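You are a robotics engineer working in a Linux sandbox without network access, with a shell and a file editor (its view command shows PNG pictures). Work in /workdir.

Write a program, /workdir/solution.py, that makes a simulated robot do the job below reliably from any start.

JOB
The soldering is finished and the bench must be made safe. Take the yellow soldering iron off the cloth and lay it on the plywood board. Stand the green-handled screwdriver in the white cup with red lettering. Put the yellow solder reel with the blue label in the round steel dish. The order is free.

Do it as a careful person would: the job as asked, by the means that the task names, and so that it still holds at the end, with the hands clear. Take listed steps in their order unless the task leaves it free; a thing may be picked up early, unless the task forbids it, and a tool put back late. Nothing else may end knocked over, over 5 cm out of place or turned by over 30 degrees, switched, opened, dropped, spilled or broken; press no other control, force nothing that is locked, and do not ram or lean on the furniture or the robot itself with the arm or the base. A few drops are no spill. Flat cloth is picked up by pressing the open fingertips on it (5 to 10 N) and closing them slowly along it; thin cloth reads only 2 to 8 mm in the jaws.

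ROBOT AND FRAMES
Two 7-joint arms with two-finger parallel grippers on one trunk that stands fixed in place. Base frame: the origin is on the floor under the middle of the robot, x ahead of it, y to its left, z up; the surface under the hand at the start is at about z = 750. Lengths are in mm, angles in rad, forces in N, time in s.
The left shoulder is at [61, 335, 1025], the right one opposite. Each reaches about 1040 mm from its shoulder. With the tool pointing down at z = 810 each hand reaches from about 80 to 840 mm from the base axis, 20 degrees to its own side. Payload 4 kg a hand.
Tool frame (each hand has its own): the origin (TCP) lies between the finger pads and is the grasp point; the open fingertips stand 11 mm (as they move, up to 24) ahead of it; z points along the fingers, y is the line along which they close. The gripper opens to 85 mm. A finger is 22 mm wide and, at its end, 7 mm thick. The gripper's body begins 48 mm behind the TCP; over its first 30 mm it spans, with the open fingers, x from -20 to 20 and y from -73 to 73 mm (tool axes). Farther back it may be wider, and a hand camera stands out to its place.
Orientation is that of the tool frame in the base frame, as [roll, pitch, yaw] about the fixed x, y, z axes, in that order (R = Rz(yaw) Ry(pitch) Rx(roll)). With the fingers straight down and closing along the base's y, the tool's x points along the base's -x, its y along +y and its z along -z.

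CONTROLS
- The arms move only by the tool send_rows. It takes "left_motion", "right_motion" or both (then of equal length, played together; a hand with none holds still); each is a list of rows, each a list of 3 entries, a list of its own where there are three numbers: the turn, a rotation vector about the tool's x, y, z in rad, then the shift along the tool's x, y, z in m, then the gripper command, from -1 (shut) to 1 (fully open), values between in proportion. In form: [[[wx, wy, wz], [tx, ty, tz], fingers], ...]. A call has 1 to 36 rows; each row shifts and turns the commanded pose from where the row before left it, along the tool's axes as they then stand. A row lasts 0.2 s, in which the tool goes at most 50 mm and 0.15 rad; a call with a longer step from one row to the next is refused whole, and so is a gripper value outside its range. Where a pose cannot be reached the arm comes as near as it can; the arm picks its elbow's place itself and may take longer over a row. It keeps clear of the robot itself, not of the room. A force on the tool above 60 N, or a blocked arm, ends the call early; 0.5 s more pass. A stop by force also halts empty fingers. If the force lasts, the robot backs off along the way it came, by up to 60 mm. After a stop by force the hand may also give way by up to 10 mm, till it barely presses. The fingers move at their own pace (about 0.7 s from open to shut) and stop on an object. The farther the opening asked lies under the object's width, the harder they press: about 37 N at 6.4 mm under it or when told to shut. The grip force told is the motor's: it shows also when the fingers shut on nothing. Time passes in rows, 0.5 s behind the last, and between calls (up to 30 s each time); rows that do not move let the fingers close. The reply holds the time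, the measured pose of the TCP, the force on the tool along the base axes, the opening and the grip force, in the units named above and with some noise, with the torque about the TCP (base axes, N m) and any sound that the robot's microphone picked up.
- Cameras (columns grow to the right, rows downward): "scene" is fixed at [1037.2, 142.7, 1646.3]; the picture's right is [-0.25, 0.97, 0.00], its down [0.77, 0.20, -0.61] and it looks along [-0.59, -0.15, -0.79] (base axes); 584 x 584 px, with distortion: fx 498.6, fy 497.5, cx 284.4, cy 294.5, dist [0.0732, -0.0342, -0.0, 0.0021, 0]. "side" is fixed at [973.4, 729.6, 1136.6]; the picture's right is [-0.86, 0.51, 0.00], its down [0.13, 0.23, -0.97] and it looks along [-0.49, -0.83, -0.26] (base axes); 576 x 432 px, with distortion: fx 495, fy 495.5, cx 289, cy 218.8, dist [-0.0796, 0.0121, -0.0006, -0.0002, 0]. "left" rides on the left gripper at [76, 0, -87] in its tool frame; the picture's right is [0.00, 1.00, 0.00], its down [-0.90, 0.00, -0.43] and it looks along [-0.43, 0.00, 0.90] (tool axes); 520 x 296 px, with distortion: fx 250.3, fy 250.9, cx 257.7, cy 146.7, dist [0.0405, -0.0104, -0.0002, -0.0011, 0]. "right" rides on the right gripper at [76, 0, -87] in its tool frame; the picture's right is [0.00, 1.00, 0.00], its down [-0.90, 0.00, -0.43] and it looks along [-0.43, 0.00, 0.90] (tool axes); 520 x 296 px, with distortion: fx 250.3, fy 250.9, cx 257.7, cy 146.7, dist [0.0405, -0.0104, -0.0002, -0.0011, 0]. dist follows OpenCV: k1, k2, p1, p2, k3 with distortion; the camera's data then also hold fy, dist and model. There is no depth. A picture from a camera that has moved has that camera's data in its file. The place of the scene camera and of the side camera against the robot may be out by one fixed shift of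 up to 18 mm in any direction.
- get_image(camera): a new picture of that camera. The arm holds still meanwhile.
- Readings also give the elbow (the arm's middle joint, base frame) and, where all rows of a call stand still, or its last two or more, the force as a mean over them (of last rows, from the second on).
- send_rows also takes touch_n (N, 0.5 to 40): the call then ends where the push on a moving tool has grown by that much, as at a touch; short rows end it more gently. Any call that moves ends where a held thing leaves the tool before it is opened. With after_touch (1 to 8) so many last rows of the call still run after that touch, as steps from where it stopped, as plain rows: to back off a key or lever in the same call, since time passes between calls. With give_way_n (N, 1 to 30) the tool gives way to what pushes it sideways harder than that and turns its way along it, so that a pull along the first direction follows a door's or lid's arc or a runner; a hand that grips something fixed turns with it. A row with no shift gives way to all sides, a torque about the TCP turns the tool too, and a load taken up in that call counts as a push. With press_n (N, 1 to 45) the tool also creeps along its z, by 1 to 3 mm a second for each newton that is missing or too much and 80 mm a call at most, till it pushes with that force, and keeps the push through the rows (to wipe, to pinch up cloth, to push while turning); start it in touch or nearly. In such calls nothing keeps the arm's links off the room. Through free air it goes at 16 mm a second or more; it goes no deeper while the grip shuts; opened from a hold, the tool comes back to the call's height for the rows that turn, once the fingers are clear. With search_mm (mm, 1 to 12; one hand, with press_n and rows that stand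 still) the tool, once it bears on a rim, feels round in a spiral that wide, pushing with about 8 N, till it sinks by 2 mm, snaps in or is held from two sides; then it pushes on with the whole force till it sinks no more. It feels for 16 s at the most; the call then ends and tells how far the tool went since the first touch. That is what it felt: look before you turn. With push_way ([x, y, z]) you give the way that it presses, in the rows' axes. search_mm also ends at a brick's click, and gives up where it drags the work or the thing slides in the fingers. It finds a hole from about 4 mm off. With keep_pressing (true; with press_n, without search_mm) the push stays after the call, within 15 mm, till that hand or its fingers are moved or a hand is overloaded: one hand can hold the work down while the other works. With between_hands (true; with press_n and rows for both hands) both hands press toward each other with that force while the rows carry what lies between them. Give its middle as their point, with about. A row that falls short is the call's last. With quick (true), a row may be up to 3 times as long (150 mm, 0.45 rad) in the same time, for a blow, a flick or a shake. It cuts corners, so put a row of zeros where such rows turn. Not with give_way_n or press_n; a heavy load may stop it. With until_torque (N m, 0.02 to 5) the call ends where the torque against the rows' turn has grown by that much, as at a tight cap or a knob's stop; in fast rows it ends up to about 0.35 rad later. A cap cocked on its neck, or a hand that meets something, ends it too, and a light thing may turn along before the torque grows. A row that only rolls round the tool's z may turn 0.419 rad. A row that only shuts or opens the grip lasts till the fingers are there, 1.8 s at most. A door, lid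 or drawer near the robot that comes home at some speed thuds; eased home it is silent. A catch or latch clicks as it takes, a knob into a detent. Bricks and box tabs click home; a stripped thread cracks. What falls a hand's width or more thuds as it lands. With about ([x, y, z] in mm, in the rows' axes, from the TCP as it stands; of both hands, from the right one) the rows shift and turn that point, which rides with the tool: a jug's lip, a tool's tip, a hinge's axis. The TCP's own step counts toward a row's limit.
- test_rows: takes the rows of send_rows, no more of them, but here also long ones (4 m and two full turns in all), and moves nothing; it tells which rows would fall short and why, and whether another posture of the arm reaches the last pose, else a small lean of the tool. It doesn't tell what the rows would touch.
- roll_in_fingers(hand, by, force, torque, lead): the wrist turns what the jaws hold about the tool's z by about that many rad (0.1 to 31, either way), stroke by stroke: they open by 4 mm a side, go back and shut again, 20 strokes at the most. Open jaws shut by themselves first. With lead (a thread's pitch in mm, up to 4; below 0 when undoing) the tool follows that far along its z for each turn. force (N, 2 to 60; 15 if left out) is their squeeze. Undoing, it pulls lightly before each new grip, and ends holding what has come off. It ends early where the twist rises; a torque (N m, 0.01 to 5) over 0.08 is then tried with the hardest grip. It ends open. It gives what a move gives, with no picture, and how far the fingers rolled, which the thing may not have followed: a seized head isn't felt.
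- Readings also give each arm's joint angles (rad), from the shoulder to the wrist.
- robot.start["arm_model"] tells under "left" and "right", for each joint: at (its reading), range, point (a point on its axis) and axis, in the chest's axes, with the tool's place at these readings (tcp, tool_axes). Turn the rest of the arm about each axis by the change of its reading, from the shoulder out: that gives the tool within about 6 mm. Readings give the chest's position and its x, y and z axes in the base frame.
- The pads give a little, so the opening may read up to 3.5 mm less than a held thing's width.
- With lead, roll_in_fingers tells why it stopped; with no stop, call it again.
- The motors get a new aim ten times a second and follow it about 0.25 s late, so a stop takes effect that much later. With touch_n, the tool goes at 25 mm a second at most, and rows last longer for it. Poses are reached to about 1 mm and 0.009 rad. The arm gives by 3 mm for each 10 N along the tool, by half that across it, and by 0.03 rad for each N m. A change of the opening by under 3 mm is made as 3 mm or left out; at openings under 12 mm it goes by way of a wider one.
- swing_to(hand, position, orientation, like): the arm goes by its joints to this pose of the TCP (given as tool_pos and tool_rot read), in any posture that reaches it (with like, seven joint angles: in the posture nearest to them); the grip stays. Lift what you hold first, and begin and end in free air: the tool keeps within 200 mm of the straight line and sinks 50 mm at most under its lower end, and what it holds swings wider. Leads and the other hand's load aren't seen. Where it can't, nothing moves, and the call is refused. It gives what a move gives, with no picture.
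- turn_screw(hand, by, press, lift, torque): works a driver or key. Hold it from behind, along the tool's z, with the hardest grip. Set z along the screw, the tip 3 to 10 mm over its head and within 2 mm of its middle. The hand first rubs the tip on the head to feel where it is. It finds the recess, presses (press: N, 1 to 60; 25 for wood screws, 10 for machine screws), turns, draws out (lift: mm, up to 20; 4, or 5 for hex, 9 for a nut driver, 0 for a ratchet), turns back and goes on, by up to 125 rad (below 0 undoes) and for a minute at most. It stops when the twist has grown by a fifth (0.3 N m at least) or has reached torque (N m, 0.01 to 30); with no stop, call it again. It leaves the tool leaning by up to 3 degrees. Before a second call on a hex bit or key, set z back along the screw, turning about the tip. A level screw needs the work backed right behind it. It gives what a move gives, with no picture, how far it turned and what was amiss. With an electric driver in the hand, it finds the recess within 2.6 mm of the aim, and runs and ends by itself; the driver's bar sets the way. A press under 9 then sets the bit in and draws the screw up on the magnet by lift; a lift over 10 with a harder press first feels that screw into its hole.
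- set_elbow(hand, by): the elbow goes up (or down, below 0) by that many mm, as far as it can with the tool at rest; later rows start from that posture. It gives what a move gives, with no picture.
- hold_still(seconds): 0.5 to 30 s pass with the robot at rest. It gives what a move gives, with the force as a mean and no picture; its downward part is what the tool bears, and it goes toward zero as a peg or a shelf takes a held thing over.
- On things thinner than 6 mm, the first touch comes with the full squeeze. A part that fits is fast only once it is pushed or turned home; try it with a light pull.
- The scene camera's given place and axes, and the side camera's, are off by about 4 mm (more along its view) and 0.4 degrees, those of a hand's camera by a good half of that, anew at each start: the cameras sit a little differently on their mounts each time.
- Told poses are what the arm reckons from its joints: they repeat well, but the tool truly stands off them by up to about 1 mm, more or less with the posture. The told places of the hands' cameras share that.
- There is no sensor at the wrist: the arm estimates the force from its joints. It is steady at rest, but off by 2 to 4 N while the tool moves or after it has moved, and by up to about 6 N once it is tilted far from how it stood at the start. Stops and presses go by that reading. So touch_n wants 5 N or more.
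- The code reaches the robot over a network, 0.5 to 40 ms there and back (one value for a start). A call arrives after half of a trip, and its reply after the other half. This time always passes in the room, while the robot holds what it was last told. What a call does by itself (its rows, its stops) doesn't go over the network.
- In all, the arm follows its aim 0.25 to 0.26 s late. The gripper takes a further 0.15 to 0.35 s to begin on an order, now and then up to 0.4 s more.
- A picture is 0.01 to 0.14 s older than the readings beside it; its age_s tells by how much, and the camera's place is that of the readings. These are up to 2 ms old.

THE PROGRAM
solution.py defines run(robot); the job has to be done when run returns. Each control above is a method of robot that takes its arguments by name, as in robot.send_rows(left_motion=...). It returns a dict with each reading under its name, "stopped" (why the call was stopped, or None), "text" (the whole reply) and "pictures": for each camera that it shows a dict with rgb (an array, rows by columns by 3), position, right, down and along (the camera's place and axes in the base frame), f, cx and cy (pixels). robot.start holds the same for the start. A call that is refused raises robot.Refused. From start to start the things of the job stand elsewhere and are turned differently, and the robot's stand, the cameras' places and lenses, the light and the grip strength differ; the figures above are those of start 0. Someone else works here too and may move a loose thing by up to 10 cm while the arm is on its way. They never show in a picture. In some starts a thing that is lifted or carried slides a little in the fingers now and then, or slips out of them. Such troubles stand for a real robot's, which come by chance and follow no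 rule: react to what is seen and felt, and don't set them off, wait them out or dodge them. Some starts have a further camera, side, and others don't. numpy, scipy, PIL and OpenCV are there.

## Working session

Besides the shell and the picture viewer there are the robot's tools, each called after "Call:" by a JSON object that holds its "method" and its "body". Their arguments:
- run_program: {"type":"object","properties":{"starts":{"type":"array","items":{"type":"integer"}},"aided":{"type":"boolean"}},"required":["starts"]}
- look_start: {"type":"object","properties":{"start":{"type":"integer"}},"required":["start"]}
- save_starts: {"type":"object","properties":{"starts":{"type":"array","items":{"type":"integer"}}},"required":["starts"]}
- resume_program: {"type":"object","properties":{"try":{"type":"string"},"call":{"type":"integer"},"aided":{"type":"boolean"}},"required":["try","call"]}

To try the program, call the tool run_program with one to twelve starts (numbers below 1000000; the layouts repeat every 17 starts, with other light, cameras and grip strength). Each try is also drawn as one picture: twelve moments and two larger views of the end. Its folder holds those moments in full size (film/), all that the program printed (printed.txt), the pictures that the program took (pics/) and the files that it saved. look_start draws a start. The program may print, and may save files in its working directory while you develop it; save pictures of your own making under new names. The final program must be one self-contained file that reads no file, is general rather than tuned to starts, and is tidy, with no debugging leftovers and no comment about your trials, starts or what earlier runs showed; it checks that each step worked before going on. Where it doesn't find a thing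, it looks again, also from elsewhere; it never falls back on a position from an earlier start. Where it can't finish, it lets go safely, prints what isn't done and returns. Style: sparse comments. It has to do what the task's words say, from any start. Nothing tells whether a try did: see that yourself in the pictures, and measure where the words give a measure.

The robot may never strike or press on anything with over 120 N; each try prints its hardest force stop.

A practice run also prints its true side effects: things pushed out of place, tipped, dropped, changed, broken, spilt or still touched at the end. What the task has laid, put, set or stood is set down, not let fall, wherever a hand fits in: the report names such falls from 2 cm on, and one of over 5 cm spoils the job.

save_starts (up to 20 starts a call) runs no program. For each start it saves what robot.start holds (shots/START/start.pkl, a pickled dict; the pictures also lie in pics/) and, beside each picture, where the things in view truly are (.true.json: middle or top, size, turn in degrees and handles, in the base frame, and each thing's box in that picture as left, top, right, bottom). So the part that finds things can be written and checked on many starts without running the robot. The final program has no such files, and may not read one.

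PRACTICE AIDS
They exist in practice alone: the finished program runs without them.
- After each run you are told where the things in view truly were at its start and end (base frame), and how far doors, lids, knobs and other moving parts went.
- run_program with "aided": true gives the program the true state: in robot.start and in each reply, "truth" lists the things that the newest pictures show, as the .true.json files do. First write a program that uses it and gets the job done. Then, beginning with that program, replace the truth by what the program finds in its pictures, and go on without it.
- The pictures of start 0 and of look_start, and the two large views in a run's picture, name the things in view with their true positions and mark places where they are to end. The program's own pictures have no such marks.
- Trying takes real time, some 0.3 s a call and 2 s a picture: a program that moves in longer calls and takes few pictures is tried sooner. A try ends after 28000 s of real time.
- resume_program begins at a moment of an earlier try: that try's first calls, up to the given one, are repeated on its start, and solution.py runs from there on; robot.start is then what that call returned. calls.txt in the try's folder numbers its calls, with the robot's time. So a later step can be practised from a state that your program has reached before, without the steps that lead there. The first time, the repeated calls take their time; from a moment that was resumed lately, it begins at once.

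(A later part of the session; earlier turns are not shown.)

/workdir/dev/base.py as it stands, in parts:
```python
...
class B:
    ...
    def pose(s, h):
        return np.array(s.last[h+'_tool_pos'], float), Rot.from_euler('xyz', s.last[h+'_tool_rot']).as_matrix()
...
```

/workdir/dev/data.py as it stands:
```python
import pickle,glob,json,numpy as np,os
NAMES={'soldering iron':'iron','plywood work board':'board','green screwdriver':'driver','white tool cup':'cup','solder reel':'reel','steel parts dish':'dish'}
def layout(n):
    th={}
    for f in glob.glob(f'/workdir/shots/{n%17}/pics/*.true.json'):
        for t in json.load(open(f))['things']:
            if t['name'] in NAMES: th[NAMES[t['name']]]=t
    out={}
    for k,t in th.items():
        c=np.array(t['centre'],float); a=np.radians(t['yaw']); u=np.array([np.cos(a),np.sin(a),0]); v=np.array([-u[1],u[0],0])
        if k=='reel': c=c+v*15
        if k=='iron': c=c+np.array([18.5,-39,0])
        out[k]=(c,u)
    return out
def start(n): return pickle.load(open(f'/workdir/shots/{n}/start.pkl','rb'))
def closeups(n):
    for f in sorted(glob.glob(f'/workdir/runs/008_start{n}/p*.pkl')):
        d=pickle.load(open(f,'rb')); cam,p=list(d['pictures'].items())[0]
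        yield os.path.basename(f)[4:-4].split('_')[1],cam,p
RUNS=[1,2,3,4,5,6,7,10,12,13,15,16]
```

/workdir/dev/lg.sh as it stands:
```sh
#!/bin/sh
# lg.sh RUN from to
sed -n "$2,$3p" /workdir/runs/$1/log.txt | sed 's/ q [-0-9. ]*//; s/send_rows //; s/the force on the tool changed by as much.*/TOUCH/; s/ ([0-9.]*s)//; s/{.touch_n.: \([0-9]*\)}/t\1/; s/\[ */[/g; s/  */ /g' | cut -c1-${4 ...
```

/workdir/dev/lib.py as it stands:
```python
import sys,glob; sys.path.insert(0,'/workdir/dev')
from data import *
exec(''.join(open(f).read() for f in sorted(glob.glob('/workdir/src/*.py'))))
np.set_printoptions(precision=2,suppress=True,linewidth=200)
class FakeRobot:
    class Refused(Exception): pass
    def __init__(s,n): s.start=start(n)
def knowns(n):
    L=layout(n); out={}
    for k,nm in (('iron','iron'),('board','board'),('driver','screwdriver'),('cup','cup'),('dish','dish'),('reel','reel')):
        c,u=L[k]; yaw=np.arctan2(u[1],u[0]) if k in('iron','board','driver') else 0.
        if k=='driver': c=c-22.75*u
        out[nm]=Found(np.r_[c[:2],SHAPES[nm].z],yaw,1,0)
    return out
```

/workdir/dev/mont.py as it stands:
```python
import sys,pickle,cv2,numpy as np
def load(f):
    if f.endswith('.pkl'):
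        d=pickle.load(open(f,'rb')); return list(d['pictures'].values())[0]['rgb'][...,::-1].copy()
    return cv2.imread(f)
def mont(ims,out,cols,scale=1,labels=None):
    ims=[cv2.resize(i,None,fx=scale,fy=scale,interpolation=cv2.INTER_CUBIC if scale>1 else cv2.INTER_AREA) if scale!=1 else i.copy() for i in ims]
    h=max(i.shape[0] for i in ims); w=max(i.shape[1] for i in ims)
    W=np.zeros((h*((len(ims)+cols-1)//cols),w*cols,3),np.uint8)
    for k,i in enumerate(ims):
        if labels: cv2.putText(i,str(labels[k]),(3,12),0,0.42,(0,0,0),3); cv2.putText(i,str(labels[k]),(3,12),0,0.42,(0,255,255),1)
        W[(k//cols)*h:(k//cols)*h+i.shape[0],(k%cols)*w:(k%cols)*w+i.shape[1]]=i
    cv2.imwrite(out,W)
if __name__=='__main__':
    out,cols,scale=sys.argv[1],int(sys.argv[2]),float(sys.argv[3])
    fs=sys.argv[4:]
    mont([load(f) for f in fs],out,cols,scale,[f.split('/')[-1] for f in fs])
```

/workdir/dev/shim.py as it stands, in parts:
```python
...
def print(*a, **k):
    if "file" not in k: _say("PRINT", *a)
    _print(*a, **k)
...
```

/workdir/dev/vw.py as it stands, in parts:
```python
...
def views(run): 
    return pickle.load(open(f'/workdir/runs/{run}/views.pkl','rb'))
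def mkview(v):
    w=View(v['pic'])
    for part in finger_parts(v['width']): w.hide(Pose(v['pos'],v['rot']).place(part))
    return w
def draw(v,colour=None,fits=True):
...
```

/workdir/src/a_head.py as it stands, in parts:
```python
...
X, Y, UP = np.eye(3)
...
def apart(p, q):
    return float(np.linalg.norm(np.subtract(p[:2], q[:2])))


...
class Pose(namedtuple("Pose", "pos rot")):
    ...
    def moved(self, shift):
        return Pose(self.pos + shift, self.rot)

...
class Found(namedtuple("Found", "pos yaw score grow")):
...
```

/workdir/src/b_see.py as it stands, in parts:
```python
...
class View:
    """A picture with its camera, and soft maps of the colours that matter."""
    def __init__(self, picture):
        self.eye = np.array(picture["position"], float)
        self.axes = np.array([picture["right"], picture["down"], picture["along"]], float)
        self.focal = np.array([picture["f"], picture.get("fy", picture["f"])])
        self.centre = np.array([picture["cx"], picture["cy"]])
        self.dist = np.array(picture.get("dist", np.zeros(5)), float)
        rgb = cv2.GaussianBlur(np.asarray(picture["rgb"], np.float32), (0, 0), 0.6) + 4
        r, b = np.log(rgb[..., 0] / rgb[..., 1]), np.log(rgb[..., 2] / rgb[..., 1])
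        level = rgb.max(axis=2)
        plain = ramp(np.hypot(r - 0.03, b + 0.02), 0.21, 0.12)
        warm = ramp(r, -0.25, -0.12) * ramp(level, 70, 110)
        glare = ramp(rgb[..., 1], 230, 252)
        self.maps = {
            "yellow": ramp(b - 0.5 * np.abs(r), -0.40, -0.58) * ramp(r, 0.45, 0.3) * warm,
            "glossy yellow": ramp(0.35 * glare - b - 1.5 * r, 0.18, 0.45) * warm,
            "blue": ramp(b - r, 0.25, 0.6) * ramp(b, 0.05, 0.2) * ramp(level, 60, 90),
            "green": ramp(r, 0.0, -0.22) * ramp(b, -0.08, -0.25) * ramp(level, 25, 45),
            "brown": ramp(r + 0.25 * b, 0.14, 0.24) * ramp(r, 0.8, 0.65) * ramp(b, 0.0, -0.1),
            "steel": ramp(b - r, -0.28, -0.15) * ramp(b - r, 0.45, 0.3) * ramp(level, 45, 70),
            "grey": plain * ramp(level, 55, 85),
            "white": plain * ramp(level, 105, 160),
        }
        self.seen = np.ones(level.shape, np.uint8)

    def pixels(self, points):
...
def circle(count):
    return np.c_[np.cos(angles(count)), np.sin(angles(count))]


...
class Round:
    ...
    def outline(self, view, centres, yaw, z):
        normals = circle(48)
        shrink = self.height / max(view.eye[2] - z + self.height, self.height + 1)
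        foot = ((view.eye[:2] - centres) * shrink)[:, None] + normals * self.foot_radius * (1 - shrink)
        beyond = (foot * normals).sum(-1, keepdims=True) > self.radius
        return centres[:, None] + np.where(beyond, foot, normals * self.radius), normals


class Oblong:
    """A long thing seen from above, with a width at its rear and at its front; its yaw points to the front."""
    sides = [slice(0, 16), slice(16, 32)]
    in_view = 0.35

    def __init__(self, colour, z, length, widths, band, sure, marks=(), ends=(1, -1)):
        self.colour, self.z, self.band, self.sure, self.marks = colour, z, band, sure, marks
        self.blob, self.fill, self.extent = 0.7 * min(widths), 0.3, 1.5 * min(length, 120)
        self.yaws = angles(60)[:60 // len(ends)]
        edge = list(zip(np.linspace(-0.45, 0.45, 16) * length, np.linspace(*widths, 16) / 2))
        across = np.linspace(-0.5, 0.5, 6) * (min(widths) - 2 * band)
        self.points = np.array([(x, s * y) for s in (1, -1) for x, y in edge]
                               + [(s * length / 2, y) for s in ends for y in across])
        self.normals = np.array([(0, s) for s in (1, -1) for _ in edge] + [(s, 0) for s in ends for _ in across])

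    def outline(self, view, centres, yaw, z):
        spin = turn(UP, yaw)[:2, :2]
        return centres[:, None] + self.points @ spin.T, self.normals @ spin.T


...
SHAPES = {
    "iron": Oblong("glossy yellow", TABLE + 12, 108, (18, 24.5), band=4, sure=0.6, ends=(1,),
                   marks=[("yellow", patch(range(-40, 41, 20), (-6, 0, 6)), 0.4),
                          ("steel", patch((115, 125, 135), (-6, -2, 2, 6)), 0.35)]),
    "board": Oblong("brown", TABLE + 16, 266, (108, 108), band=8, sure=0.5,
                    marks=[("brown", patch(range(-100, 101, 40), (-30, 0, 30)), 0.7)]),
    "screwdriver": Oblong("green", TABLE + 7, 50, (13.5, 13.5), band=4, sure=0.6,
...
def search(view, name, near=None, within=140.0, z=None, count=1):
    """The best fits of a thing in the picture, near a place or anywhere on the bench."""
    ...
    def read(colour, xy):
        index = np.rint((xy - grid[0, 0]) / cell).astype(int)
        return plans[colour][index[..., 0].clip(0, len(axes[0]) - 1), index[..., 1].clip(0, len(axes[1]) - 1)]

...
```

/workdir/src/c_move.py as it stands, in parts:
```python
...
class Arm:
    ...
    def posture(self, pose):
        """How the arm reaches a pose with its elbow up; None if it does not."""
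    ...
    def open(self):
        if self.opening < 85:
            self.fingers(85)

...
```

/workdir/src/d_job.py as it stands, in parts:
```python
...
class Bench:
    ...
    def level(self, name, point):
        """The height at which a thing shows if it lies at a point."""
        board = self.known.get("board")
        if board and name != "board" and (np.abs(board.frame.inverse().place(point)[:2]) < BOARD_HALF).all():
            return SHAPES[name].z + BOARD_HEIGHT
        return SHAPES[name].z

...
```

```bash
cd /workdir && dev/lg.sh 014_start15 75 175; cat dev/vw.py
```

```text
 116.6 == lay_iron
 118.6 #58 left 3 [631.8 16.4 1013. ] F [0. -1.4 -0.3] w 85.2
 118.6 see 59 board [692.7 -16.6]@90 s0.64 g0.6
 120.6 #60 left 5 [667.3 28.5 947. ] F [0.3 -1.3 -1.3] w 85.2
 120.6 see 61 iron [691.4 22.5]@92 s0.93 g0.8
 124.1 #62 left 13 [686.1 40.9 908.4] F [1.2 0.9 -2.8] w 85.2
 125.4 #63 left 1 [686.2 40.9 908.5] F [1.1 0.9 -2.8] w 42.4
 125.4 see 64 iron [692.2 23.7]@92 s0.96 g0.7
 129.0 #65 left 14 t8 [689.7 42.6 841.7] F [-1.1 -2.4 -2.6] w 42.4
 129.0 see 66 iron [691.9 25.2]@92 s0.96 g0.4
 130.4 #67 left 3 t8 [690. 43.7 829.4] F [1.1 -2.2 -2. ] w 42.4
 136.5 #68 left 27 t6 [691.7 44.2 788. ] F [-1.1 1.6 -1.1] w 42.0stopped in row 27 (left hand): TOUCH
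 136.5 #69 TRUE iron[674, 59, 775]@92t5 board[695, -20, 762]@90t5
 139.2 #70 left 8 {'press_n': 10} [694.5 44.2 786.5] F [-1.4 2.5 9.6] w 43.6
 140.6 #71 left 1 [697.8 44.4 788.6] F [3. 0.1 11.1] w 28.8
 142.7 #72 left 8 {'press_n': 10} [697.7 44.3 788.6] F [3.7 0. 9.7] w 28.8
 144.0 #73 left 1 [696.4 43.7 789.1] F [1.1 -0.2 13. ] w 22.4
 145.5 #74 left 5 [691.6 43.5 800. ] F [-0.4 -1.9 -4.1] w 22.4
 146.8 #75 left 4 [690.1 43.6 831.4] F [0.9 -1.5 -3.7] w 22.4
 147.9 #76 left 3 [709.7 43.7 830. ] F [1.4 -1.6 -3. ] w 22.4
 147.9 #77 TRUE iron[693, 60, 816]@89t4 board[690, -21, 761]@92t6
 147.9 see 77 board [690.1 -7.2]@92 s0.71 g0.7
 150.2 #78 left 9 [701.7 44.7 981. ] F [2.4 -2.9 -5.5] w 22.4
 150.2 PRINT lay_iron: the place is out of reach
 150.2 == back_off
 151.4 #79 left 3 [699.5 45.2 990.3] F [3.1 -1.7 -3.9] w 22.4
 159.1 #80 left 36 t6 [700.2 44.8 849.3] F [1.1 -1.4 -3.6] w 22.4
 163.2 #81 left 32 t6 [701.4 44.2 791. ] F [0. 0.1 -1. ] w 22.4stopped in row 18 (left hand): TOUCH
 164.3 #82 left 1 [701.3 44.2 790.8] F [0.1 0. -2. ] w 32.0
 166.4 #83 left 8 [694.6 44.1 889.8] F [1.5 -2. -1.8] w 32.0
 166.4 == -> back_off 
 166.4 == -> lay_iron 
 166.4 == iron_is_on_board
 168.2 #84 left 1 [695.2 44.8 890.5] F [-0.3 -3.5 -2.2] w 85.2
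 171.5 #85 left 14 [628.5 23.9 1012.6] F [-1.1 -1. -2. ] w 85.2
 171.5 #86 TRUE iron[684, 60, 777]@89t7 board[690, -21, 761]@91t6
 171.5 see 86 board [689.2 -18. ]@91 s0.62 g0.1
 171.5 see 86 iron [699.5 23.3]@90 s0.93 g0.4
 171.5 == -> iron_is_on_board False
 171.5 == lay_iron
 173.4 #87 left 3 [628.2 14.7 1012.5] F [1.7 -1.1 -2.5] w 85.2
 173.4 see 88 board [765.4 -90.3]@6 s0.62 g-0.7
 177.0 #89 swing_to left 0 [330.1 480.2 1110.1] F [-0.4 -1.6 -1.9] w 85.2
 180.9 #90 right 16 [703.5 -103.3 1018. ] F [-1.1 -0.4 0. ] w 85.2
 180.9 see 91 board [692. -22.6]@91 s0.61 g0.8
 183.6 #92 right 9 [629.3 -49.7 1013.2] F [-0.7 -1.7 0.8] w 85.2
 183.6 see 93 board [692.7 -20.2]@92 s0.60 g0.6
 185.5 #94 right 5 [640.3 9.9 937.4] F [0.8 -2.1 0.3] w 85.2
 185.5 see 95 iron [702.8 21.7]@89 s0.94 g-0.4
 186.9 #96 right 2 [640.1 10. 965.5] F [0.4 0.2 0.1] w 85.2
 189.7 #97 swing_to right 0 [329.1 -480.2 1110.3] F [0.1 -1.8 0.6] w 85.2
 195.6 #98 left 27 [694.4 40.9 905.3] F [0.2 -1.4 -4. ] w 85.2
 196.9 #99 left 1 [694.7 41.4 905.6] F [0.3 -2.3 -3.2] w 42.4
 196.9 see 100 iron [701.5 24.7]@90 s0.94 g0.5
 200.4 #101 left 13 t8 [697.1 43.9 841.9] F [1.9 -0.5 -0.2] w 42.4
 200.4 see 102 iron [702.1 27.5]@89 s0.94 g0.6
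 202.0 #103 left 3 t8 [698.9 46.9 828.6] F [0. -2.3 -1.8] w 42.4
 208.0 #104 left 27 t6 [702.2 46.9 787.8] F [-0.2 -1.3 -0.4] w 42.4stopped in row 27 (left hand): TOUCH
 208.0 #105 TRUE iron[685, 60, 777]@89t5 board[691, -21, 761]@91t4
 210.1 #106 left 8 {'press_n': 10} [702.9 47. 787.3] F [-4.5 1. 10. ] w 44.0
 211.7 #107 left 1 [704.5 46.1 789.7] F [0.8 -1. -0.7] w 25.2stopped in row 1 (left hand): the held thing left the tool; the commanded pose is now the 
 211.7 PRINT lay_iron: stopped in row 1 (left hand): the held thing left the tool; the commanded pose is now the measured one
 211.7 == back_off
 213.8 #108 left 8 [697.5 46.6 888.8] F [1.4 -1. -3.5] w 25.2
 213.8 == -> back_off 
 213.8 == -> lay_iron 
 213.8 == lay_iron
 215.6 #109 left 1 [697.6 46.8 888.5] F [0.8 -1.8 -2.4] w 85.2
 219.1 #110 left 15 [631.5 12.7 1013.2] F [0. -0.2 -2.2] w 85.2
 219.1 #111 TRUE iron[687, 61, 777]@87t7 board[691, -21, 761]@91t6
 219.1 see 111 board [689. -18.3]@91 s0.60 g0.2
 221.1 #112 left 5 [679.2 34.8 946.4] F [1.6 -1. -2.3] w 85.2
 221.1 see 113 iron [701.6 22.5]@87 s0.84 g0.9
 224.7 #114 left 13 [698.3 41.6 907.7] F [-0.1 -1.1 -3.3] w 85.2
 226.0 #115 left 1 [698.3 41.6 907.6] F [0. -1.1 -3.2] w 42.0
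 226.0 see 116 iron [703.5 25. ]@87 s0.88 g0.6
 229.6 #117 left 14 t8 [702.2 44.3 842.4] F [0.2 -0.2 -1.7] w 42.0
 229.6 see 118 iron [703.7 27.6]@87 s0.85 g0.5
 231.1 #119 left 3 t8 [702.4 46.8 829.2] F [-1. -0.9 -1.3] w 42.0
 236.9 #120 left 27 t6 [704.1 46.1 788.3] F [-1.5 -0.5 1.7] w 42.0stopped in row 26 (left hand): TOUCH
 236.9 #121 TRUE iron[689, 61, 778]@87t3 board[691, -21, 762]@91t2
 239.1 #122 left 8 {'press_n': 10} [704.8 46.7 787.2] F [-3.6 1.2 9.4] w 43.2
 240.9 #123 left 1 [706.3 46.2 789.9] F [0.3 -1.4 0.1] w 24.8stopped in row 1 (left hand): the held thing left the tool; the commanded pose is now the 
 240.9 PRINT lay_iron: stopped in row 1 (left hand): the held thing left the tool; the commanded pose is now the measured one
 240.9 == back_off
 243.0 #124 left 8 [701.5 47.1 888.7] F [0.7 -1.8 -3.4] w 27.6
 243.0 == -> back_off 
 243.0 == -> lay_iron 
 243.0 == lay_iron
 244.6 #125 left 1 [701.7 47.1 888.8] F [0.6 -1.4 -3.6] w 85.2
 247.9 #126 left 14 [628.2 14.5 1012.6] F [0.8 -1.9 -3.2] w 85.2
 247.9 #127 TRUE iron[689, 61, 777]@86t7 board[691, -21, 761]@92t6
 247.9 see 127 board [689.5 -18.4]@91 s0.59 g0.2
 249.8 #128 left 5 [681.1 35.8 947.2] F [-0.2 -2.2 -0.8] w 85.2
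 249.8 see 129 iron [702.4 23.1]@86 s0.92 g0.9
 253.2 #130 left 13 [694.4 42.5 907.4] F [0.4 0. -3.7] w 85.2
 254.6 #131 left 1 [694.4 42.5 907.3] F [0.4 0. -3.8] w 42.0
 254.6 see 132 iron [704.1 25. ]@86 s0.93 g0.6
 258.2 #133 left 14 t8 [700.7 44.9 841.2] F [1.1 -2.2 -2.3] w 42.0
 258.2 see 134 iron [704.3 28.2]@86 s0.95 g0.4
 259.7 #135 left 3 t8 [701.8 46.6 829.5] F [0.8 -1.9 0. ] w 42.0
import sys; sys.path.insert(0,'/workdir/dev')
from lib import *
from mont import mont
def views(run): 
    return pickle.load(open(f'/workdir/runs/{run}/views.pkl','rb'))
def mkview(v):
    w=View(v['pic'])
    for part in finger_parts(v['width']): w.hide(Pose(v['pos'],v['rot']).place(part))
    return w
def draw(v,colour=None,fits=True):
    w=mkview(v); im=v['pic']['rgb'][...,::-1].copy()
    if colour: im=cv2.cvtColor((w.maps[colour]*255).astype(np.uint8),cv2.COLOR_GRAY2BGR)
    cs,_=cv2.findContours(1-w.seen,cv2.RETR_LIST,cv2.CHAIN_APPROX_NONE); cv2.drawContours(im,cs,-1,(255,0,255),1)
    if fits:
      for name,near,within,z,out in v['asks']:
        for pos,yaw,sc,gr in out[:1]:
            pts,_=SHAPES[name].outline(w,pos[None,:2],yaw,pos[2])
            for p in w.pixels(np.c_[pts[0],np.full(len(pts[0]),pos[2])]): cv2.circle(im,tuple(int(round(a)) for a in p),1,(255,255,0),-1)
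    return im
if __name__=='__main__':
    run=sys.argv[1]; ns=[int(a) for a in sys.argv[2:]]
    V=[v for v in views(run) if not ns or v['n'] in ns]
    mont([draw(v) for v in V],'viz/v.png',3,1,[v['n'] for v in V])
```

```bash
cd /workdir && python3 - <<'E'
import sys; sys.path.insert(0,'dev')
from mont import mont
import cv2
r='runs/014_start13/pics/'
a=[cv2.imread(r+n) for n in ('005_scene.png','000_side.png','007_right.png','006_left.png')]
import numpy as np
W=np.zeros((584+432,584+576,3),np.uint8)
W[:584,:584]=a[0]; W[:432,584:584+576]=a[1]; W[584:584+296,:520]=a[2]; W[584:584+296,584:584+520]=a[3]
cv2.imwrite('viz/v.png',W[:890])
E
cat dev/lib.py; cat dev/ev.py; cat dev/mont.py
```

```text
import sys,glob; sys.path.insert(0,'/workdir/dev')
from data import *
exec(''.join(open(f).read() for f in sorted(glob.glob('/workdir/src/*.py'))))
np.set_printoptions(precision=2,suppress=True,linewidth=200)
class FakeRobot:
    class Refused(Exception): pass
    def __init__(s,n): s.start=start(n)
def knowns(n):
    L=layout(n); out={}
    for k,nm in (('iron','iron'),('board','board'),('driver','screwdriver'),('cup','cup'),('dish','dish'),('reel','reel')):
        c,u=L[k]; yaw=np.arctan2(u[1],u[0]) if k in('iron','board','driver') else 0.
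        if k=='driver': c=c-22.75*u
        out[nm]=Found(np.r_[c[:2],SHAPES[nm].z],yaw,1,0)
    return out
import sys,time; sys.path.insert(0,'dev')
from vw import *
np.set_printoptions(precision=1,suppress=True,linewidth=200)
def fingers(v):
    v.seen[185:,:190]=0; v.seen[185:,330:]=0; return v
def err(f,t,k):
    ya=wrap(f.yaw-t.yaw)
    if k=='board': ya=wrap(2*ya)/2
    return f.pos[:2]-t.pos[:2],np.degrees(ya)
names=sys.argv[2].split(',') if len(sys.argv)>2 else list(SHAPES)
if sys.argv[1]=='close':
    for k in names:
        out=[]
        for n in RUNS:
            K=knowns(n); C={t:(cam,p) for t,cam,p in closeups(n)}
            f=search(fingers(View(C[k][1])),k,K[k].pos)[0]; d,y=err(f,K[k],k)
            out.append(f'{n}:{d} y{y:.0f} s{f.score:.2f} g{f.grow:.1f}')
        print(k,' | '.join(out))
else:
    for k in names:
        good=[];bad=[];t0=time.time()
        for n in range(37):
            K=knowns(n); fs=search(View(start(n)['pictures']['scene']),k,count=3)
            i=[j for j,f in enumerate(fs) if apart(f.pos,K[k].pos)<45]
            if i and i[0]==0: good.append((round(fs[0].score,2),round(apart(fs[0].pos,K[k].pos))))
            else: bad.append((n,i,[round(f.score,2) for f in fs]))
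        print(k,'good',len(good),'min',sorted(g[0] for g in good)[:5],'maxerr',max(g[1] for g in good),'BAD',bad,f'{(time.time()-t0)/37:.2f}s')
import sys,pickle,cv2,numpy as np
def load(f):
    if f.endswith('.pkl'):
        d=pickle.load(open(f,'rb')); return list(d['pictures'].values())[0]['rgb'][...,::-1].copy()
    return cv2.imread(f)
def mont(ims,out,cols,scale=1,labels=None):
    ims=[cv2.resize(i,None,fx=scale,fy=scale,interpolation=cv2.INTER_CUBIC if scale>1 else cv2.INTER_AREA) if scale!=1 else i.copy() for i in ims]
    h=max(i.shape[0] for i in ims); w=max(i.shape[1] for i in ims)
    W=np.zeros((h*((len(ims)+cols-1)//cols),w*cols,3),np.uint8)
    for k,i in enumerate(ims):
        if labels: cv2.putText(i,str(labels[k]),(3,12),0,0.42,(0,0,0),3); cv2.putText(i,str(labels[k]),(3,12),0,0.42,(0,255,255),1)
        W[(k//cols)*h:(k//cols)*h+i.shape[0],(k%cols)*w:(k%cols)*w+i.shape[1]]=i
    cv2.imwrite(out,W)
if __name__=='__main__':
    out,cols,scale=sys.argv[1],int(sys.argv[2]),float(sys.argv[3])
    fs=sys.argv[4:]
    mont([load(f) for f in fs],out,cols,scale,[f.split('/')[-1] for f in fs])
```

View /workdir/viz/v.png

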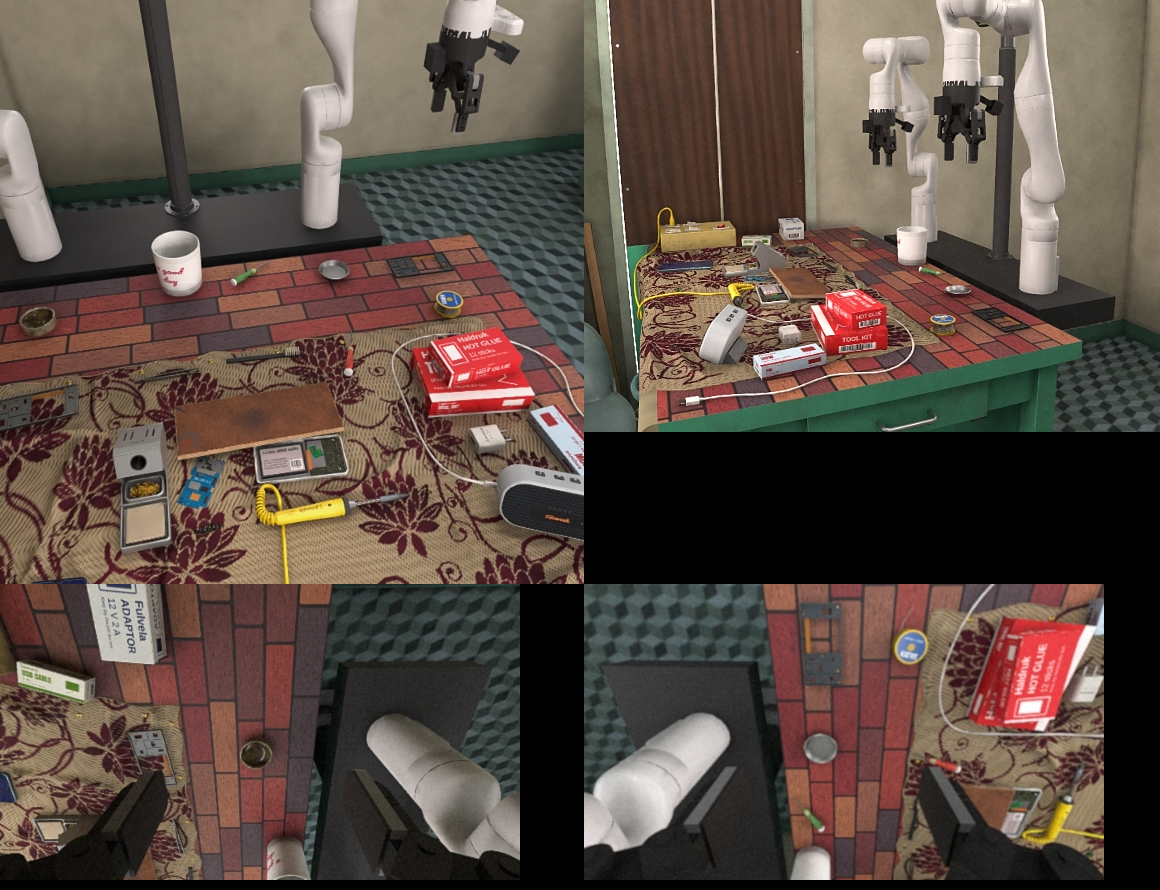

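```bash
cd /workdir && python3 - <<'E'
import sys; sys.path.insert(0,'dev')
from vw import *
V={v['n']:v for v in views('014_start15')}
ns=[30,48,88]
mont([draw(V[n]) for n in ns]+[draw(V[n],'brown') for n in ns],'viz/v.png',3,1,ns*2)
E
cat dev/data.py; python3 - <<'E'
import json,glob
for n in range(17):
    T=json.load(open(glob.glob(f'/workdir/shots/{n}/pics/*scene.true.json')[0]))
    T=T if isinstance(T,list) else T.get('things',T)
    if n==0: print([t['name'] for t in T])
    d={t['name']:t for t in T}
    print(n,[ (k.split()[-1],[int(c) for c in d[k]['centre'][:2]]) for k in d if any(w in k for w in('board','soldering iron','cup','reel','dish','green screw','stand','adap','strip','exten'))])
E
```

```text
import pickle,glob,json,numpy as np,os
NAMES={'soldering iron':'iron','plywood work board':'board','green screwdriver':'driver','white tool cup':'cup','solder reel':'reel','steel parts dish':'dish'}
def layout(n):
    th={}
    for f in glob.glob(f'/workdir/shots/{n%17}/pics/*.true.json'):
        for t in json.load(open(f))['things']:
            if t['name'] in NAMES: th[NAMES[t['name']]]=t
    out={}
    for k,t in th.items():
        c=np.array(t['centre'],float); a=np.radians(t['yaw']); u=np.array([np.cos(a),np.sin(a),0]); v=np.array([-u[1],u[0],0])
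        if k=='reel': c=c+v*15
        if k=='iron': c=c+np.array([18.5,-39,0])
        out[k]=(c,u)
    return out
def start(n): return pickle.load(open(f'/workdir/shots/{n}/start.pkl','rb'))
def closeups(n):
    for f in sorted(glob.glob(f'/workdir/runs/008_start{n}/p*.pkl')):
        d=pickle.load(open(f,'rb')); cam,p=list(d['pictures'].items())[0]
        yield os.path.basename(f)[4:-4].split('_')[1],cam,p
RUNS=[1,2,3,4,5,6,7,10,12,13,15,16]
['soldering iron', 'plywood work board', 'green screwdriver', 'white tool cup', 'solder reel', 'steel parts dish', 'red screwdriver', 'black board brush']
0 [('iron', [854, 65]), ('board', [694, -20]), ('screwdriver', [472, -157]), ('cup', [342, -108]), ('reel', [323, 194]), ('dish', [403, 108]), ('brush', [555, 15])]
1 [('iron', [804, 115]), ('board', [644, 30]), ('screwdriver', [232, 4]), ('cup', [344, -154]), ('reel', [447, 337]), ('dish', [392, 195]), ('brush', [505, 65]), ('stand', [733, -153])]
2 [('iron', [804, 165]), ('board', [644, 80]), ('screwdriver', [278, 48]), ('cup', [425, -322]), ('reel', [422, 406]), ('dish', [405, 160]), ('brush', [505, 115]), ('board', [722, 161])]
3 [('iron', [804, 115]), ('board', [644, 30]), ('screwdriver', [345, -63]), ('cup', [263, -218]), ('reel', [275, 245]), ('dish', [374, 136]), ('brush', [505, 65]), ('stand', [733, -153])]
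4 [('iron', [804, 115]), ('board', [644, 30]), ('screwdriver', [355, -27]), ('cup', [335, -177]), ('reel', [260, 195]), ('dish', [446, -84]), ('brush', [505, 65])]
5 [('iron', [804, 165]), ('board', [644, 80]), ('screwdriver', [344, 174]), ('cup', [272, -30]), ('reel', [283, 293]), ('dish', [394, 393]), ('brush', [505, 115])]
6 [('iron', [804, 115]), ('board', [644, 30]), ('screwdriver', [372, 158]), ('cup', [293, -241]), ('reel', [271, 94]), ('dish', [390, 34]), ('brush', [505, 65]), ('board', [722, 111])]
7 [('iron', [804, 115]), ('board', [644, 30]), ('screwdriver', [283, -217]), ('cup', [391, -113]), ('reel', [372, 243]), ('dish', [355, 141]), ('brush', [505, 65]), ('stand', [733, -153])]
8 [('iron', [804, 115]), ('board', [644, 30]), ('screwdriver', [272, 56]), ('cup', [329, -115]), ('reel', [406, 405]), ('dish', [373, 13]), ('brush', [505, 65])]
9 [('iron', [804, 165]), ('board', [644, 80]), ('screwdriver', [442, -166]), ('cup', [276, -88]), ('reel', [396, 338]), ('dish', [333, 184]), ('brush', [505, 115]), ('stand', [733, -103])]
10 [('iron', [854, 115]), ('board', [694, 30]), ('screwdriver', [334, 21]), ('cup', [427, -227]), ('reel', [343, 141]), ('dish', [398, -90]), ('brush', [555, 65])]
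11 [('iron', [804, 115]), ('board', [644, 30]), ('screwdriver', [373, 50]), ('cup', [336, -185]), ('reel', [253, 119]), ('dish', [280, -65]), ('brush', [505, 65]), ('stand', [733, -153])]
12 [('iron', [804, 165]), ('board', [644, 80]), ('screwdriver', [456, -134]), ('cup', [310, -101]), ('reel', [249, 176]), ('dish', [429, 361]), ('stand', [733, -103]), ('brush', [505, 115])]
13 [('iron', [804, 165]), ('board', [644, 80]), ('screwdriver', [255, 131]), ('cup', [259, -21]), ('reel', [448, 517]), ('dish', [291, 307]), ('brush', [505, 115])]
14 [('iron', [804, 115]), ('board', [644, 30]), ('screwdriver', [442, -189]), ('cup', [263, -123]), ('reel', [279, 174]), ('dish', [413, 225]), ('brush', [505, 65]), ('board', [722, 111])]
15 [('iron', [854, 65]), ('board', [694, -20]), ('screwdriver', [455, -15]), ('cup', [427, -279]), ('reel', [463, 101]), ('dish', [308, 208]), ('brush', [555, 15])]
16 [('iron', [804, 115]), ('board', [644, 30]), ('screwdriver', [266, 25]), ('cup', [403, -89]), ('reel', [362, 309]), ('dish', [398, 182]), ('brush', [505, 65])]
```

View /workdir/viz/v.png

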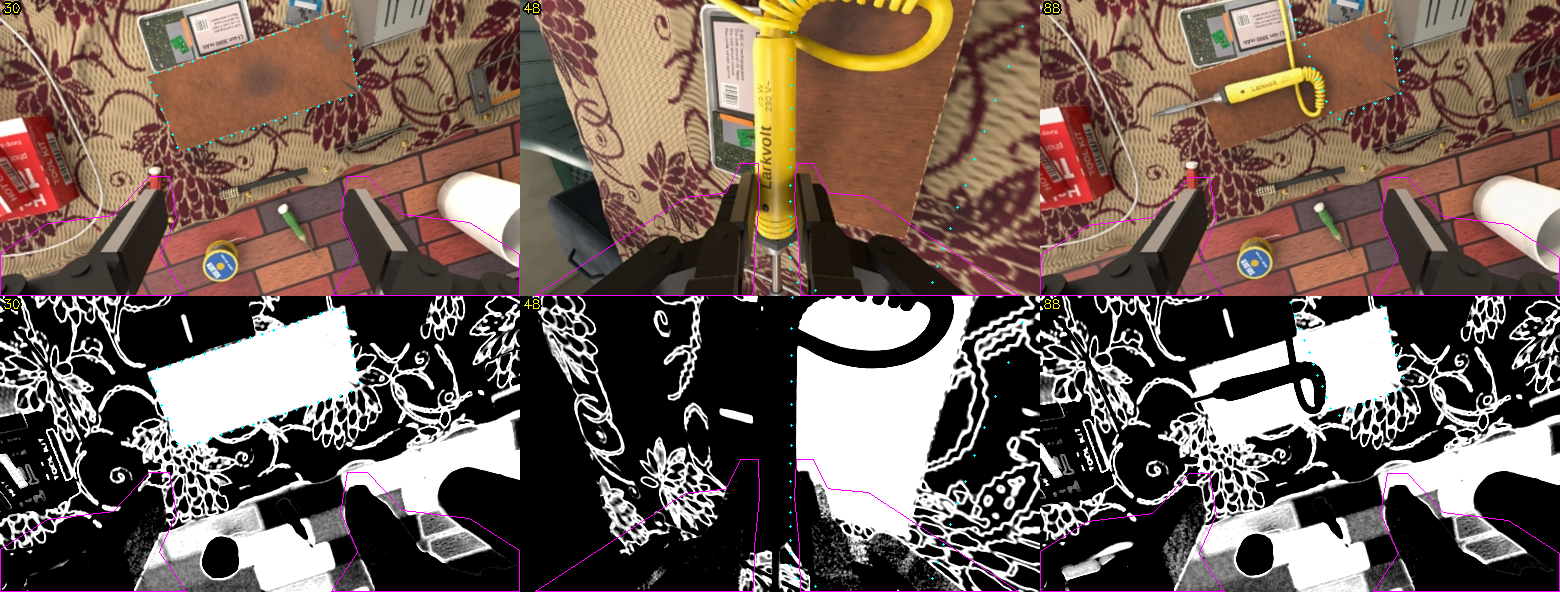

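```bash
cd /workdir && cat > dev/ev_board.py <<'E'
import sys,time; sys.path.insert(0,'dev')
from vw import *
import vw,lib
np.set_printoptions(precision=2,suppress=True,linewidth=200)
def truth(v,name):
    for t in v['truth'] or []:
        if t['name']==name: return t
runs=sorted(os.path.basename(os.path.dirname(f)) for f in glob.glob('runs/01[0-4]*/views.pkl'))
close=[];home=[]
for r in runs:
    n=int(r.split('start')[1]); K=knowns(n)
    for v in views(r):
        if any(a[0]=='board' and a[1] is not None for a in v['asks']) and v['width']>80: close.append((r,v,K['board']))
        if any(a[0]=='board' and a[1] is None for a in v['asks']): home.append((r,v,K['board']))
print(len(close),len(home))
def ev(w,b,near):
    fs=search(w,'board',near,count=3)
    t=[f for f in fs if apart(f.pos,b.pos)<25 and abs(np.sin(f.yaw-b.yaw))<0.2]; o=[f for f in fs if all(f is not g for g in t)]
    return (t[0].score if t else 0, max([f.score for f in o],default=0), *( (t[0].pos-b.pos)[:2] if t else (np.nan,np.nan)), t[0].grow if t else np.nan)
A=np.array([ev(mkview(v),b,[a[1] for a in v['asks'] if a[0]=='board'][0]) for r,v,b in close])
isb=np.array([apart([a[1] for a in v['asks'] if a[0]=='board'][0],b.pos)<60 for r,v,b in close])
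print('close true',np.sort(A[isb,0])[:12],np.median(A[isb,0]),'false',np.sort(A[:,1])[-8:],'err',np.nanmean(A[isb,2:],0),np.nanstd(A[isb,2:],0))
print([ (close[i][0],close[i][1]['n']) for i in np.argsort(np.where(isb,A[:,0],9))[:4]],[ (close[i][0],close[i][1]['n']) for i in np.argsort(-A[:,1])[:4]])
S=np.array([ev(View(start(n)['pictures']['scene']),knowns(n)['board'],None) for n in range(37)])
print('scene true',np.sort(S[:,0])[:8],'false',np.sort(S[:,1])[-8:],'margin',np.sort(S[:,0]-S[:,1])[:5])
H=np.array([ev(mkview(v),b,None) for r,v,b in home[::2]+home[1::4]])
print('home true',np.sort(H[:,0])[-5:],'false',np.sort(H[:,1])[-8:])
E
time python3 dev/ev_board.py
```

```text
88 46
close true [0.   0.55 0.56 0.57 0.59 0.6  0.6  0.61 0.62 0.63 0.64 0.66] 0.7344535132732251 false [0.79 0.79 0.8  0.81 0.81 0.81 0.82 0.84] err [-0.76  1.28 -0.32] [2.06 1.95 0.82]
[('011_start7', 34), ('014_start15', 88), ('014_start16', 39), ('011_start6', 41)] [('011_start7', 84), ('011_start7', 38), ('011_start7', 70), ('011_start7', 98)]
scene true [0.   0.   0.57 0.57 0.59 0.59 0.6  0.6 ] false [0.57 0.57 0.58 0.59 0.6  0.6  0.62 0.62] margin [-0.62 -0.52  0.03  0.06  0.07]
home true [0. 0. 0. 0. 0.] false [0.57 0.57 0.57 0.59 0.61 0.63 0.64 0.69]
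real	2m57.388s
user	2m13.166s
sys	0m12.445s
```

```bash
cd /workdir && python3 - <<'E'
import re
p='src/b_see.py'; s=open(p).read()
s=s.replace('''        self.seen = np.ones(level.shape, np.uint8)
''','''        # The cloth's pattern blurs into thin brown lines.
        self.maps["brown"] = cv2.morphologyEx(self.maps["brown"], cv2.MORPH_OPEN, np.ones((7, 7)))
        self.seen = np.ones(level.shape, np.uint8)
''')
s=s.replace('''    sides = [slice(0, 16), slice(16, 32)]
    in_view = 0.35

    def __init__(self, colour, z, length, widths, band, sure, marks=(), ends=(1, -1)):
        self.colour, self.z, self.band, self.sure, self.marks = colour, z, band, sure, marks
''','''    sides = [slice(0, 16), slice(16, 32)]

    def __init__(self, colour, z, length, widths, band, sure, marks=(), in_view=0.35, ends=(1, -1)):
        self.colour, self.z, self.band, self.sure, self.marks, self.in_view = colour, z, band, sure, marks, in_view
''')
s=s.replace('''(108, 108), band=8, sure=0.5,
''','''(108, 108), band=8, sure=0.62, in_view=0.85,
''')
open(p,'w').write(s)
p='dev/ev_board.py'; s=open(p).read()
s=s.replace("close.append((r,v,K['board']))","close.append((r,v,fromtruth(v,K)))")
s=s.replace("runs=sorted(","""def fromtruth(v,K):
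    t=truth(v,'plywood work board')
    return K['board'] if t is None else Found(np.r_[t['centre'][:2],766],np.radians(t['yaw']),1,0)
runs=sorted(""")
open(p,'w').write(s)
E
time python3 dev/ev_board.py
```

```text
88 46
close true [0.7  0.78 0.79 0.79 0.8  0.81 0.82 0.82 0.83 0.84 0.85 0.86] 0.9304351264780217 false [0.7  0.7  0.71 0.72 0.72 0.72 0.72 0.72] err [ 0.3   1.45 -0.72] [2.17 2.01 0.84]
[('011_start6', 41), ('014_start15', 59), ('014_start16', 39), ('014_start15', 86)] [('011_start12', 38), ('011_start12', 94), ('011_start12', 136), ('011_start12', 66)]
scene true [0.   0.71 0.76 0.8  0.84 0.85 0.85 0.86] false [0.64 0.64 0.64 0.64 0.64 0.65 0.66 0.66] margin [-0.66  0.11  0.15  0.21  0.23]
home true [0. 0. 0. 0. 0.] false [0.44 0.45 0.48 0.49 0.51 0.52 0.55 0.56]
real	3m45.166s
user	2m55.257s
sys	0m11.287s
```

```bash
cd /workdir && python3 - <<'E'
import sys; sys.path.insert(0,'dev')
from vw import *
V={v['n']:v for v in views('011_start12')}
def dr(w,rgb,fs):
    im=rgb[...,::-1].copy(); m=cv2.cvtColor((w.maps['brown']*255).astype(np.uint8),cv2.COLOR_GRAY2BGR)
    for f,c in zip(fs,((255,255,0),(0,0,255),(0,255,0))):
        pts,_=SHAPES['board'].outline(w,f.pos[None,:2],f.yaw,f.pos[2])
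        for p in w.pixels(np.c_[pts[0],np.full(len(pts[0]),f.pos[2])]):
            for i in (im,m): cv2.circle(i,tuple(int(round(a)) for a in p),2,c,-1)
    return [im,m]
v=V[38]; w=mkview(v); fs=search(w,'board',knowns(12)['board'].pos,count=3); print(fs)
ims=dr(w,v['pic']['rgb'],fs)
for n in range(37):
    p=start(n)['pictures']['scene']; w=View(p); b=knowns(n)['board']
    f=search(w,'board',b.pos,30)
    if not f or f[0].score<0.8 or apart(f[0].pos,b.pos)>20:
        print(n,f,b.pos); 
        if len(ims)<6: ims+=[i[230:530] for i in dr(w,p['rgb'],search(w,'board',count=3))]
mont(ims,'viz/v.png',2)
E
```

```text
[Found(pos=array([645.5,  82.9, 766. ]), yaw=np.float64(1.5793612352569566), score=0.9884405136108398, grow=-1.104747635816735), Found(pos=array([645.63,  21.33, 766.  ]), yaw=np.float64(1.569887696941179), score=0.6852158308029175, grow=-1.6498612695194954), Found(pos=array([645.22, 149.33, 766.  ]), yaw=np.float64(1.578845540386932), score=0.6477272727272727, grow=-1.505220610601934)]
19 [Found(pos=array([650.26,  84.72, 766.  ]), yaw=np.float64(1.5703344720912735), score=0.7135513804175637, grow=-5.838725674033714)] [644.  80. 766.]
23 [Found(pos=array([640.81,  60.4 , 766.  ]), yaw=np.float64(1.5730434198993954), score=0.6457859657027505, grow=2.444470108766527)] [644.  30. 766.]
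26 [Found(pos=array([643.93,  90.45, 766.  ]), yaw=np.float64(1.5741402201972665), score=0.7534321492368525, grow=4.314784901295864)] [644.  80. 766.]
31 [Found(pos=array([648.76,  28.17, 766.  ]), yaw=np.float64(1.572918586873369), score=0.7737740576267242, grow=-4.918884783133547)] [644.  30. 766.]
```

View /workdir/viz/v.png

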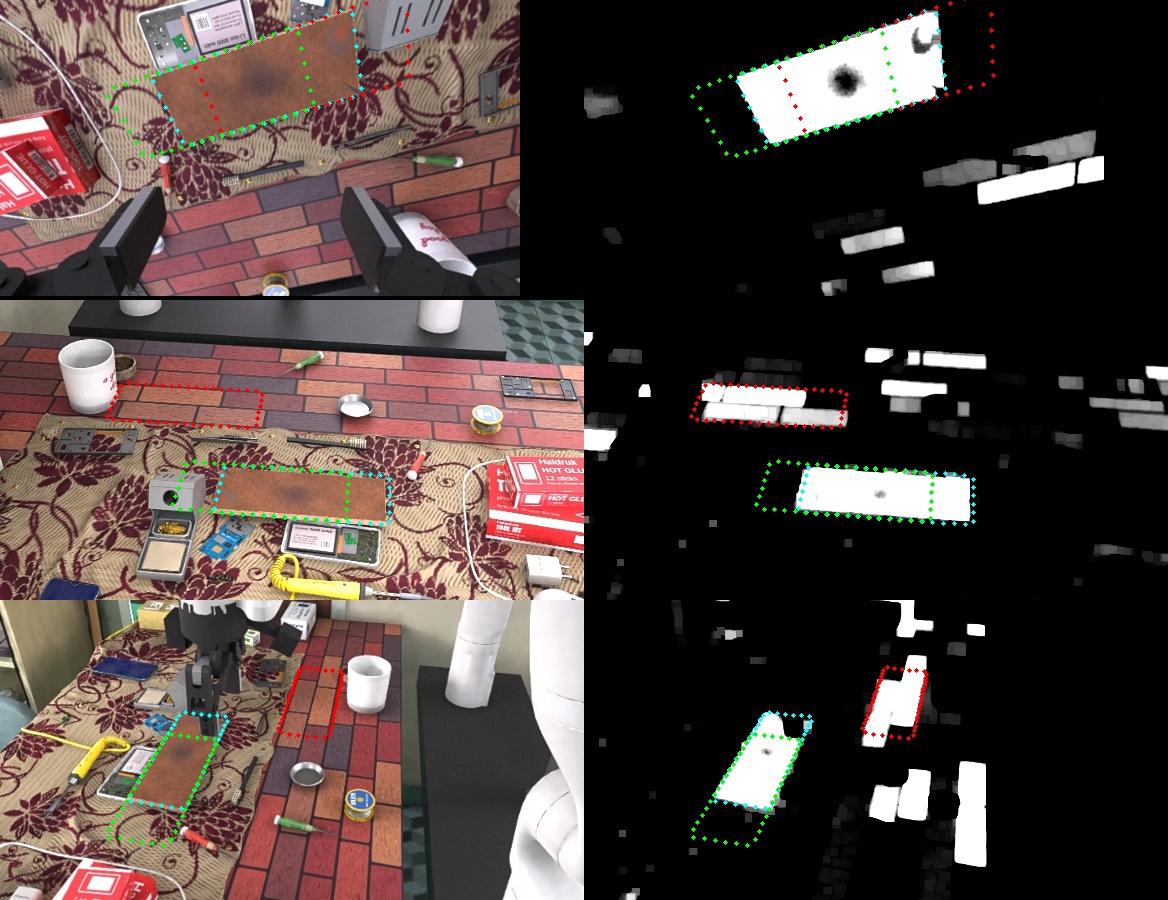

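```bash
cd /workdir && grep -n "^.\{7\}#7[4-9] " runs/014_start15/log.txt | cut -c1-200; grep -n "PRINT" runs/014_start7/log.txt; python3 - <<'E'
import sys; sys.path.insert(0,'dev')
from vw import *
V={v['n']:v for v in views('014_start15')}
v=V[77]; a=Arm(FakeRobot(15),'left'); a.pose=Pose(v['pos'],v['rot']); print(a.pose, a.posture(a.pose), a.limits, a.upper+a.fore)
for dz in (0,20,40,100): print(a.posture(a.pose.moved(UP*dz)))
E
```

```text
92: 145.5 #74 send_rows left 5  [691.6  43.5 800. ] F [-0.4 -1.9 -4.1] w 22.4 q 0.36 1.16 -0.25 0.71 0.26 1.26 1.00 
93: 146.8 #75 send_rows left 4  [690.1  43.6 831.4] F [ 0.9 -1.5 -3.7] w 22.4 q 0.36 1.12 -0.25 0.69 0.26 1.32 1.01 
94: 147.9 #76 send_rows left 3  [709.7  43.7 830. ] F [ 1.4 -1.6 -3. ] w 22.4 q 0.36 1.18 -0.26 0.58 0.26 1.36 1.06 
95: 147.9 #77 TRUE iron[693, 60, 816]@89t4 board[690, -21, 761]@92t6
97: 150.2 #78 send_rows left 9  [701.7  44.7 981. ] F [ 2.4 -2.9 -5.5] w 22.4 q 0.42 1.19 -0.18 0.04 0.20 1.86 1.14 
100: 151.4 #79 send_rows left 3  [699.5  45.2 990.3] F [ 3.1 -1.7 -3.9] w 22.4 q 0.42 1.18 -0.18 0.02 0.20 1.88 1.14 
107: 152.1 PRINT put_reel: the reel has moved
138: 189.4 PRINT put_reel: the load came down on something
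167: 232.7 PRINT put_reel: it slipped out of the fingers
246: 323.2 PRINT stand_screwdriver: the place is out of reach
312: 411.1 PRINT All three things are in their places.
Pose(pos=array([709.7,  43.7, 830. ]), rot=array([[ 0.01, -1.  ,  0.05],
       [-1.  , -0.01, -0.  ],
       [ 0.  , -0.05, -1.  ]])) Posture(joints=array([0.43, 1.17, 0.  , 0.55, 0.02, 1.37, 1.13]), elbow=array([ 412.06,  174.09, 1187.45]), wrist=array([ 694.66,   45.14, 1139.13])) [3.05 2.2  3.05 2.53 3.05 2.04 3.05] 735.1498573846948
Posture(joints=array([0.43, 1.17, 0.  , 0.55, 0.02, 1.37, 1.13]), elbow=array([ 412.06,  174.09, 1187.45]), wrist=array([ 694.66,   45.14, 1139.13]))
Posture(joints=array([0.43, 1.16, 0.  , 0.51, 0.02, 1.42, 1.13]), elbow=array([ 410.24,  174.92, 1192.14]), wrist=array([ 694.66,   45.14, 1159.13]))
Posture(joints=array([0.43, 1.15, 0.  , 0.47, 0.02, 1.47, 1.13]), elbow=array([ 409.04,  175.47, 1195.17]), wrist=array([ 694.66,   45.14, 1179.13]))
Posture(joints=array([0.43, 1.18, 0.  , 0.22, 0.02, 1.7 , 1.14]), elbow=array([ 412.9 ,  173.71, 1185.25]), wrist=array([ 694.66,   45.14, 1239.13]))
```

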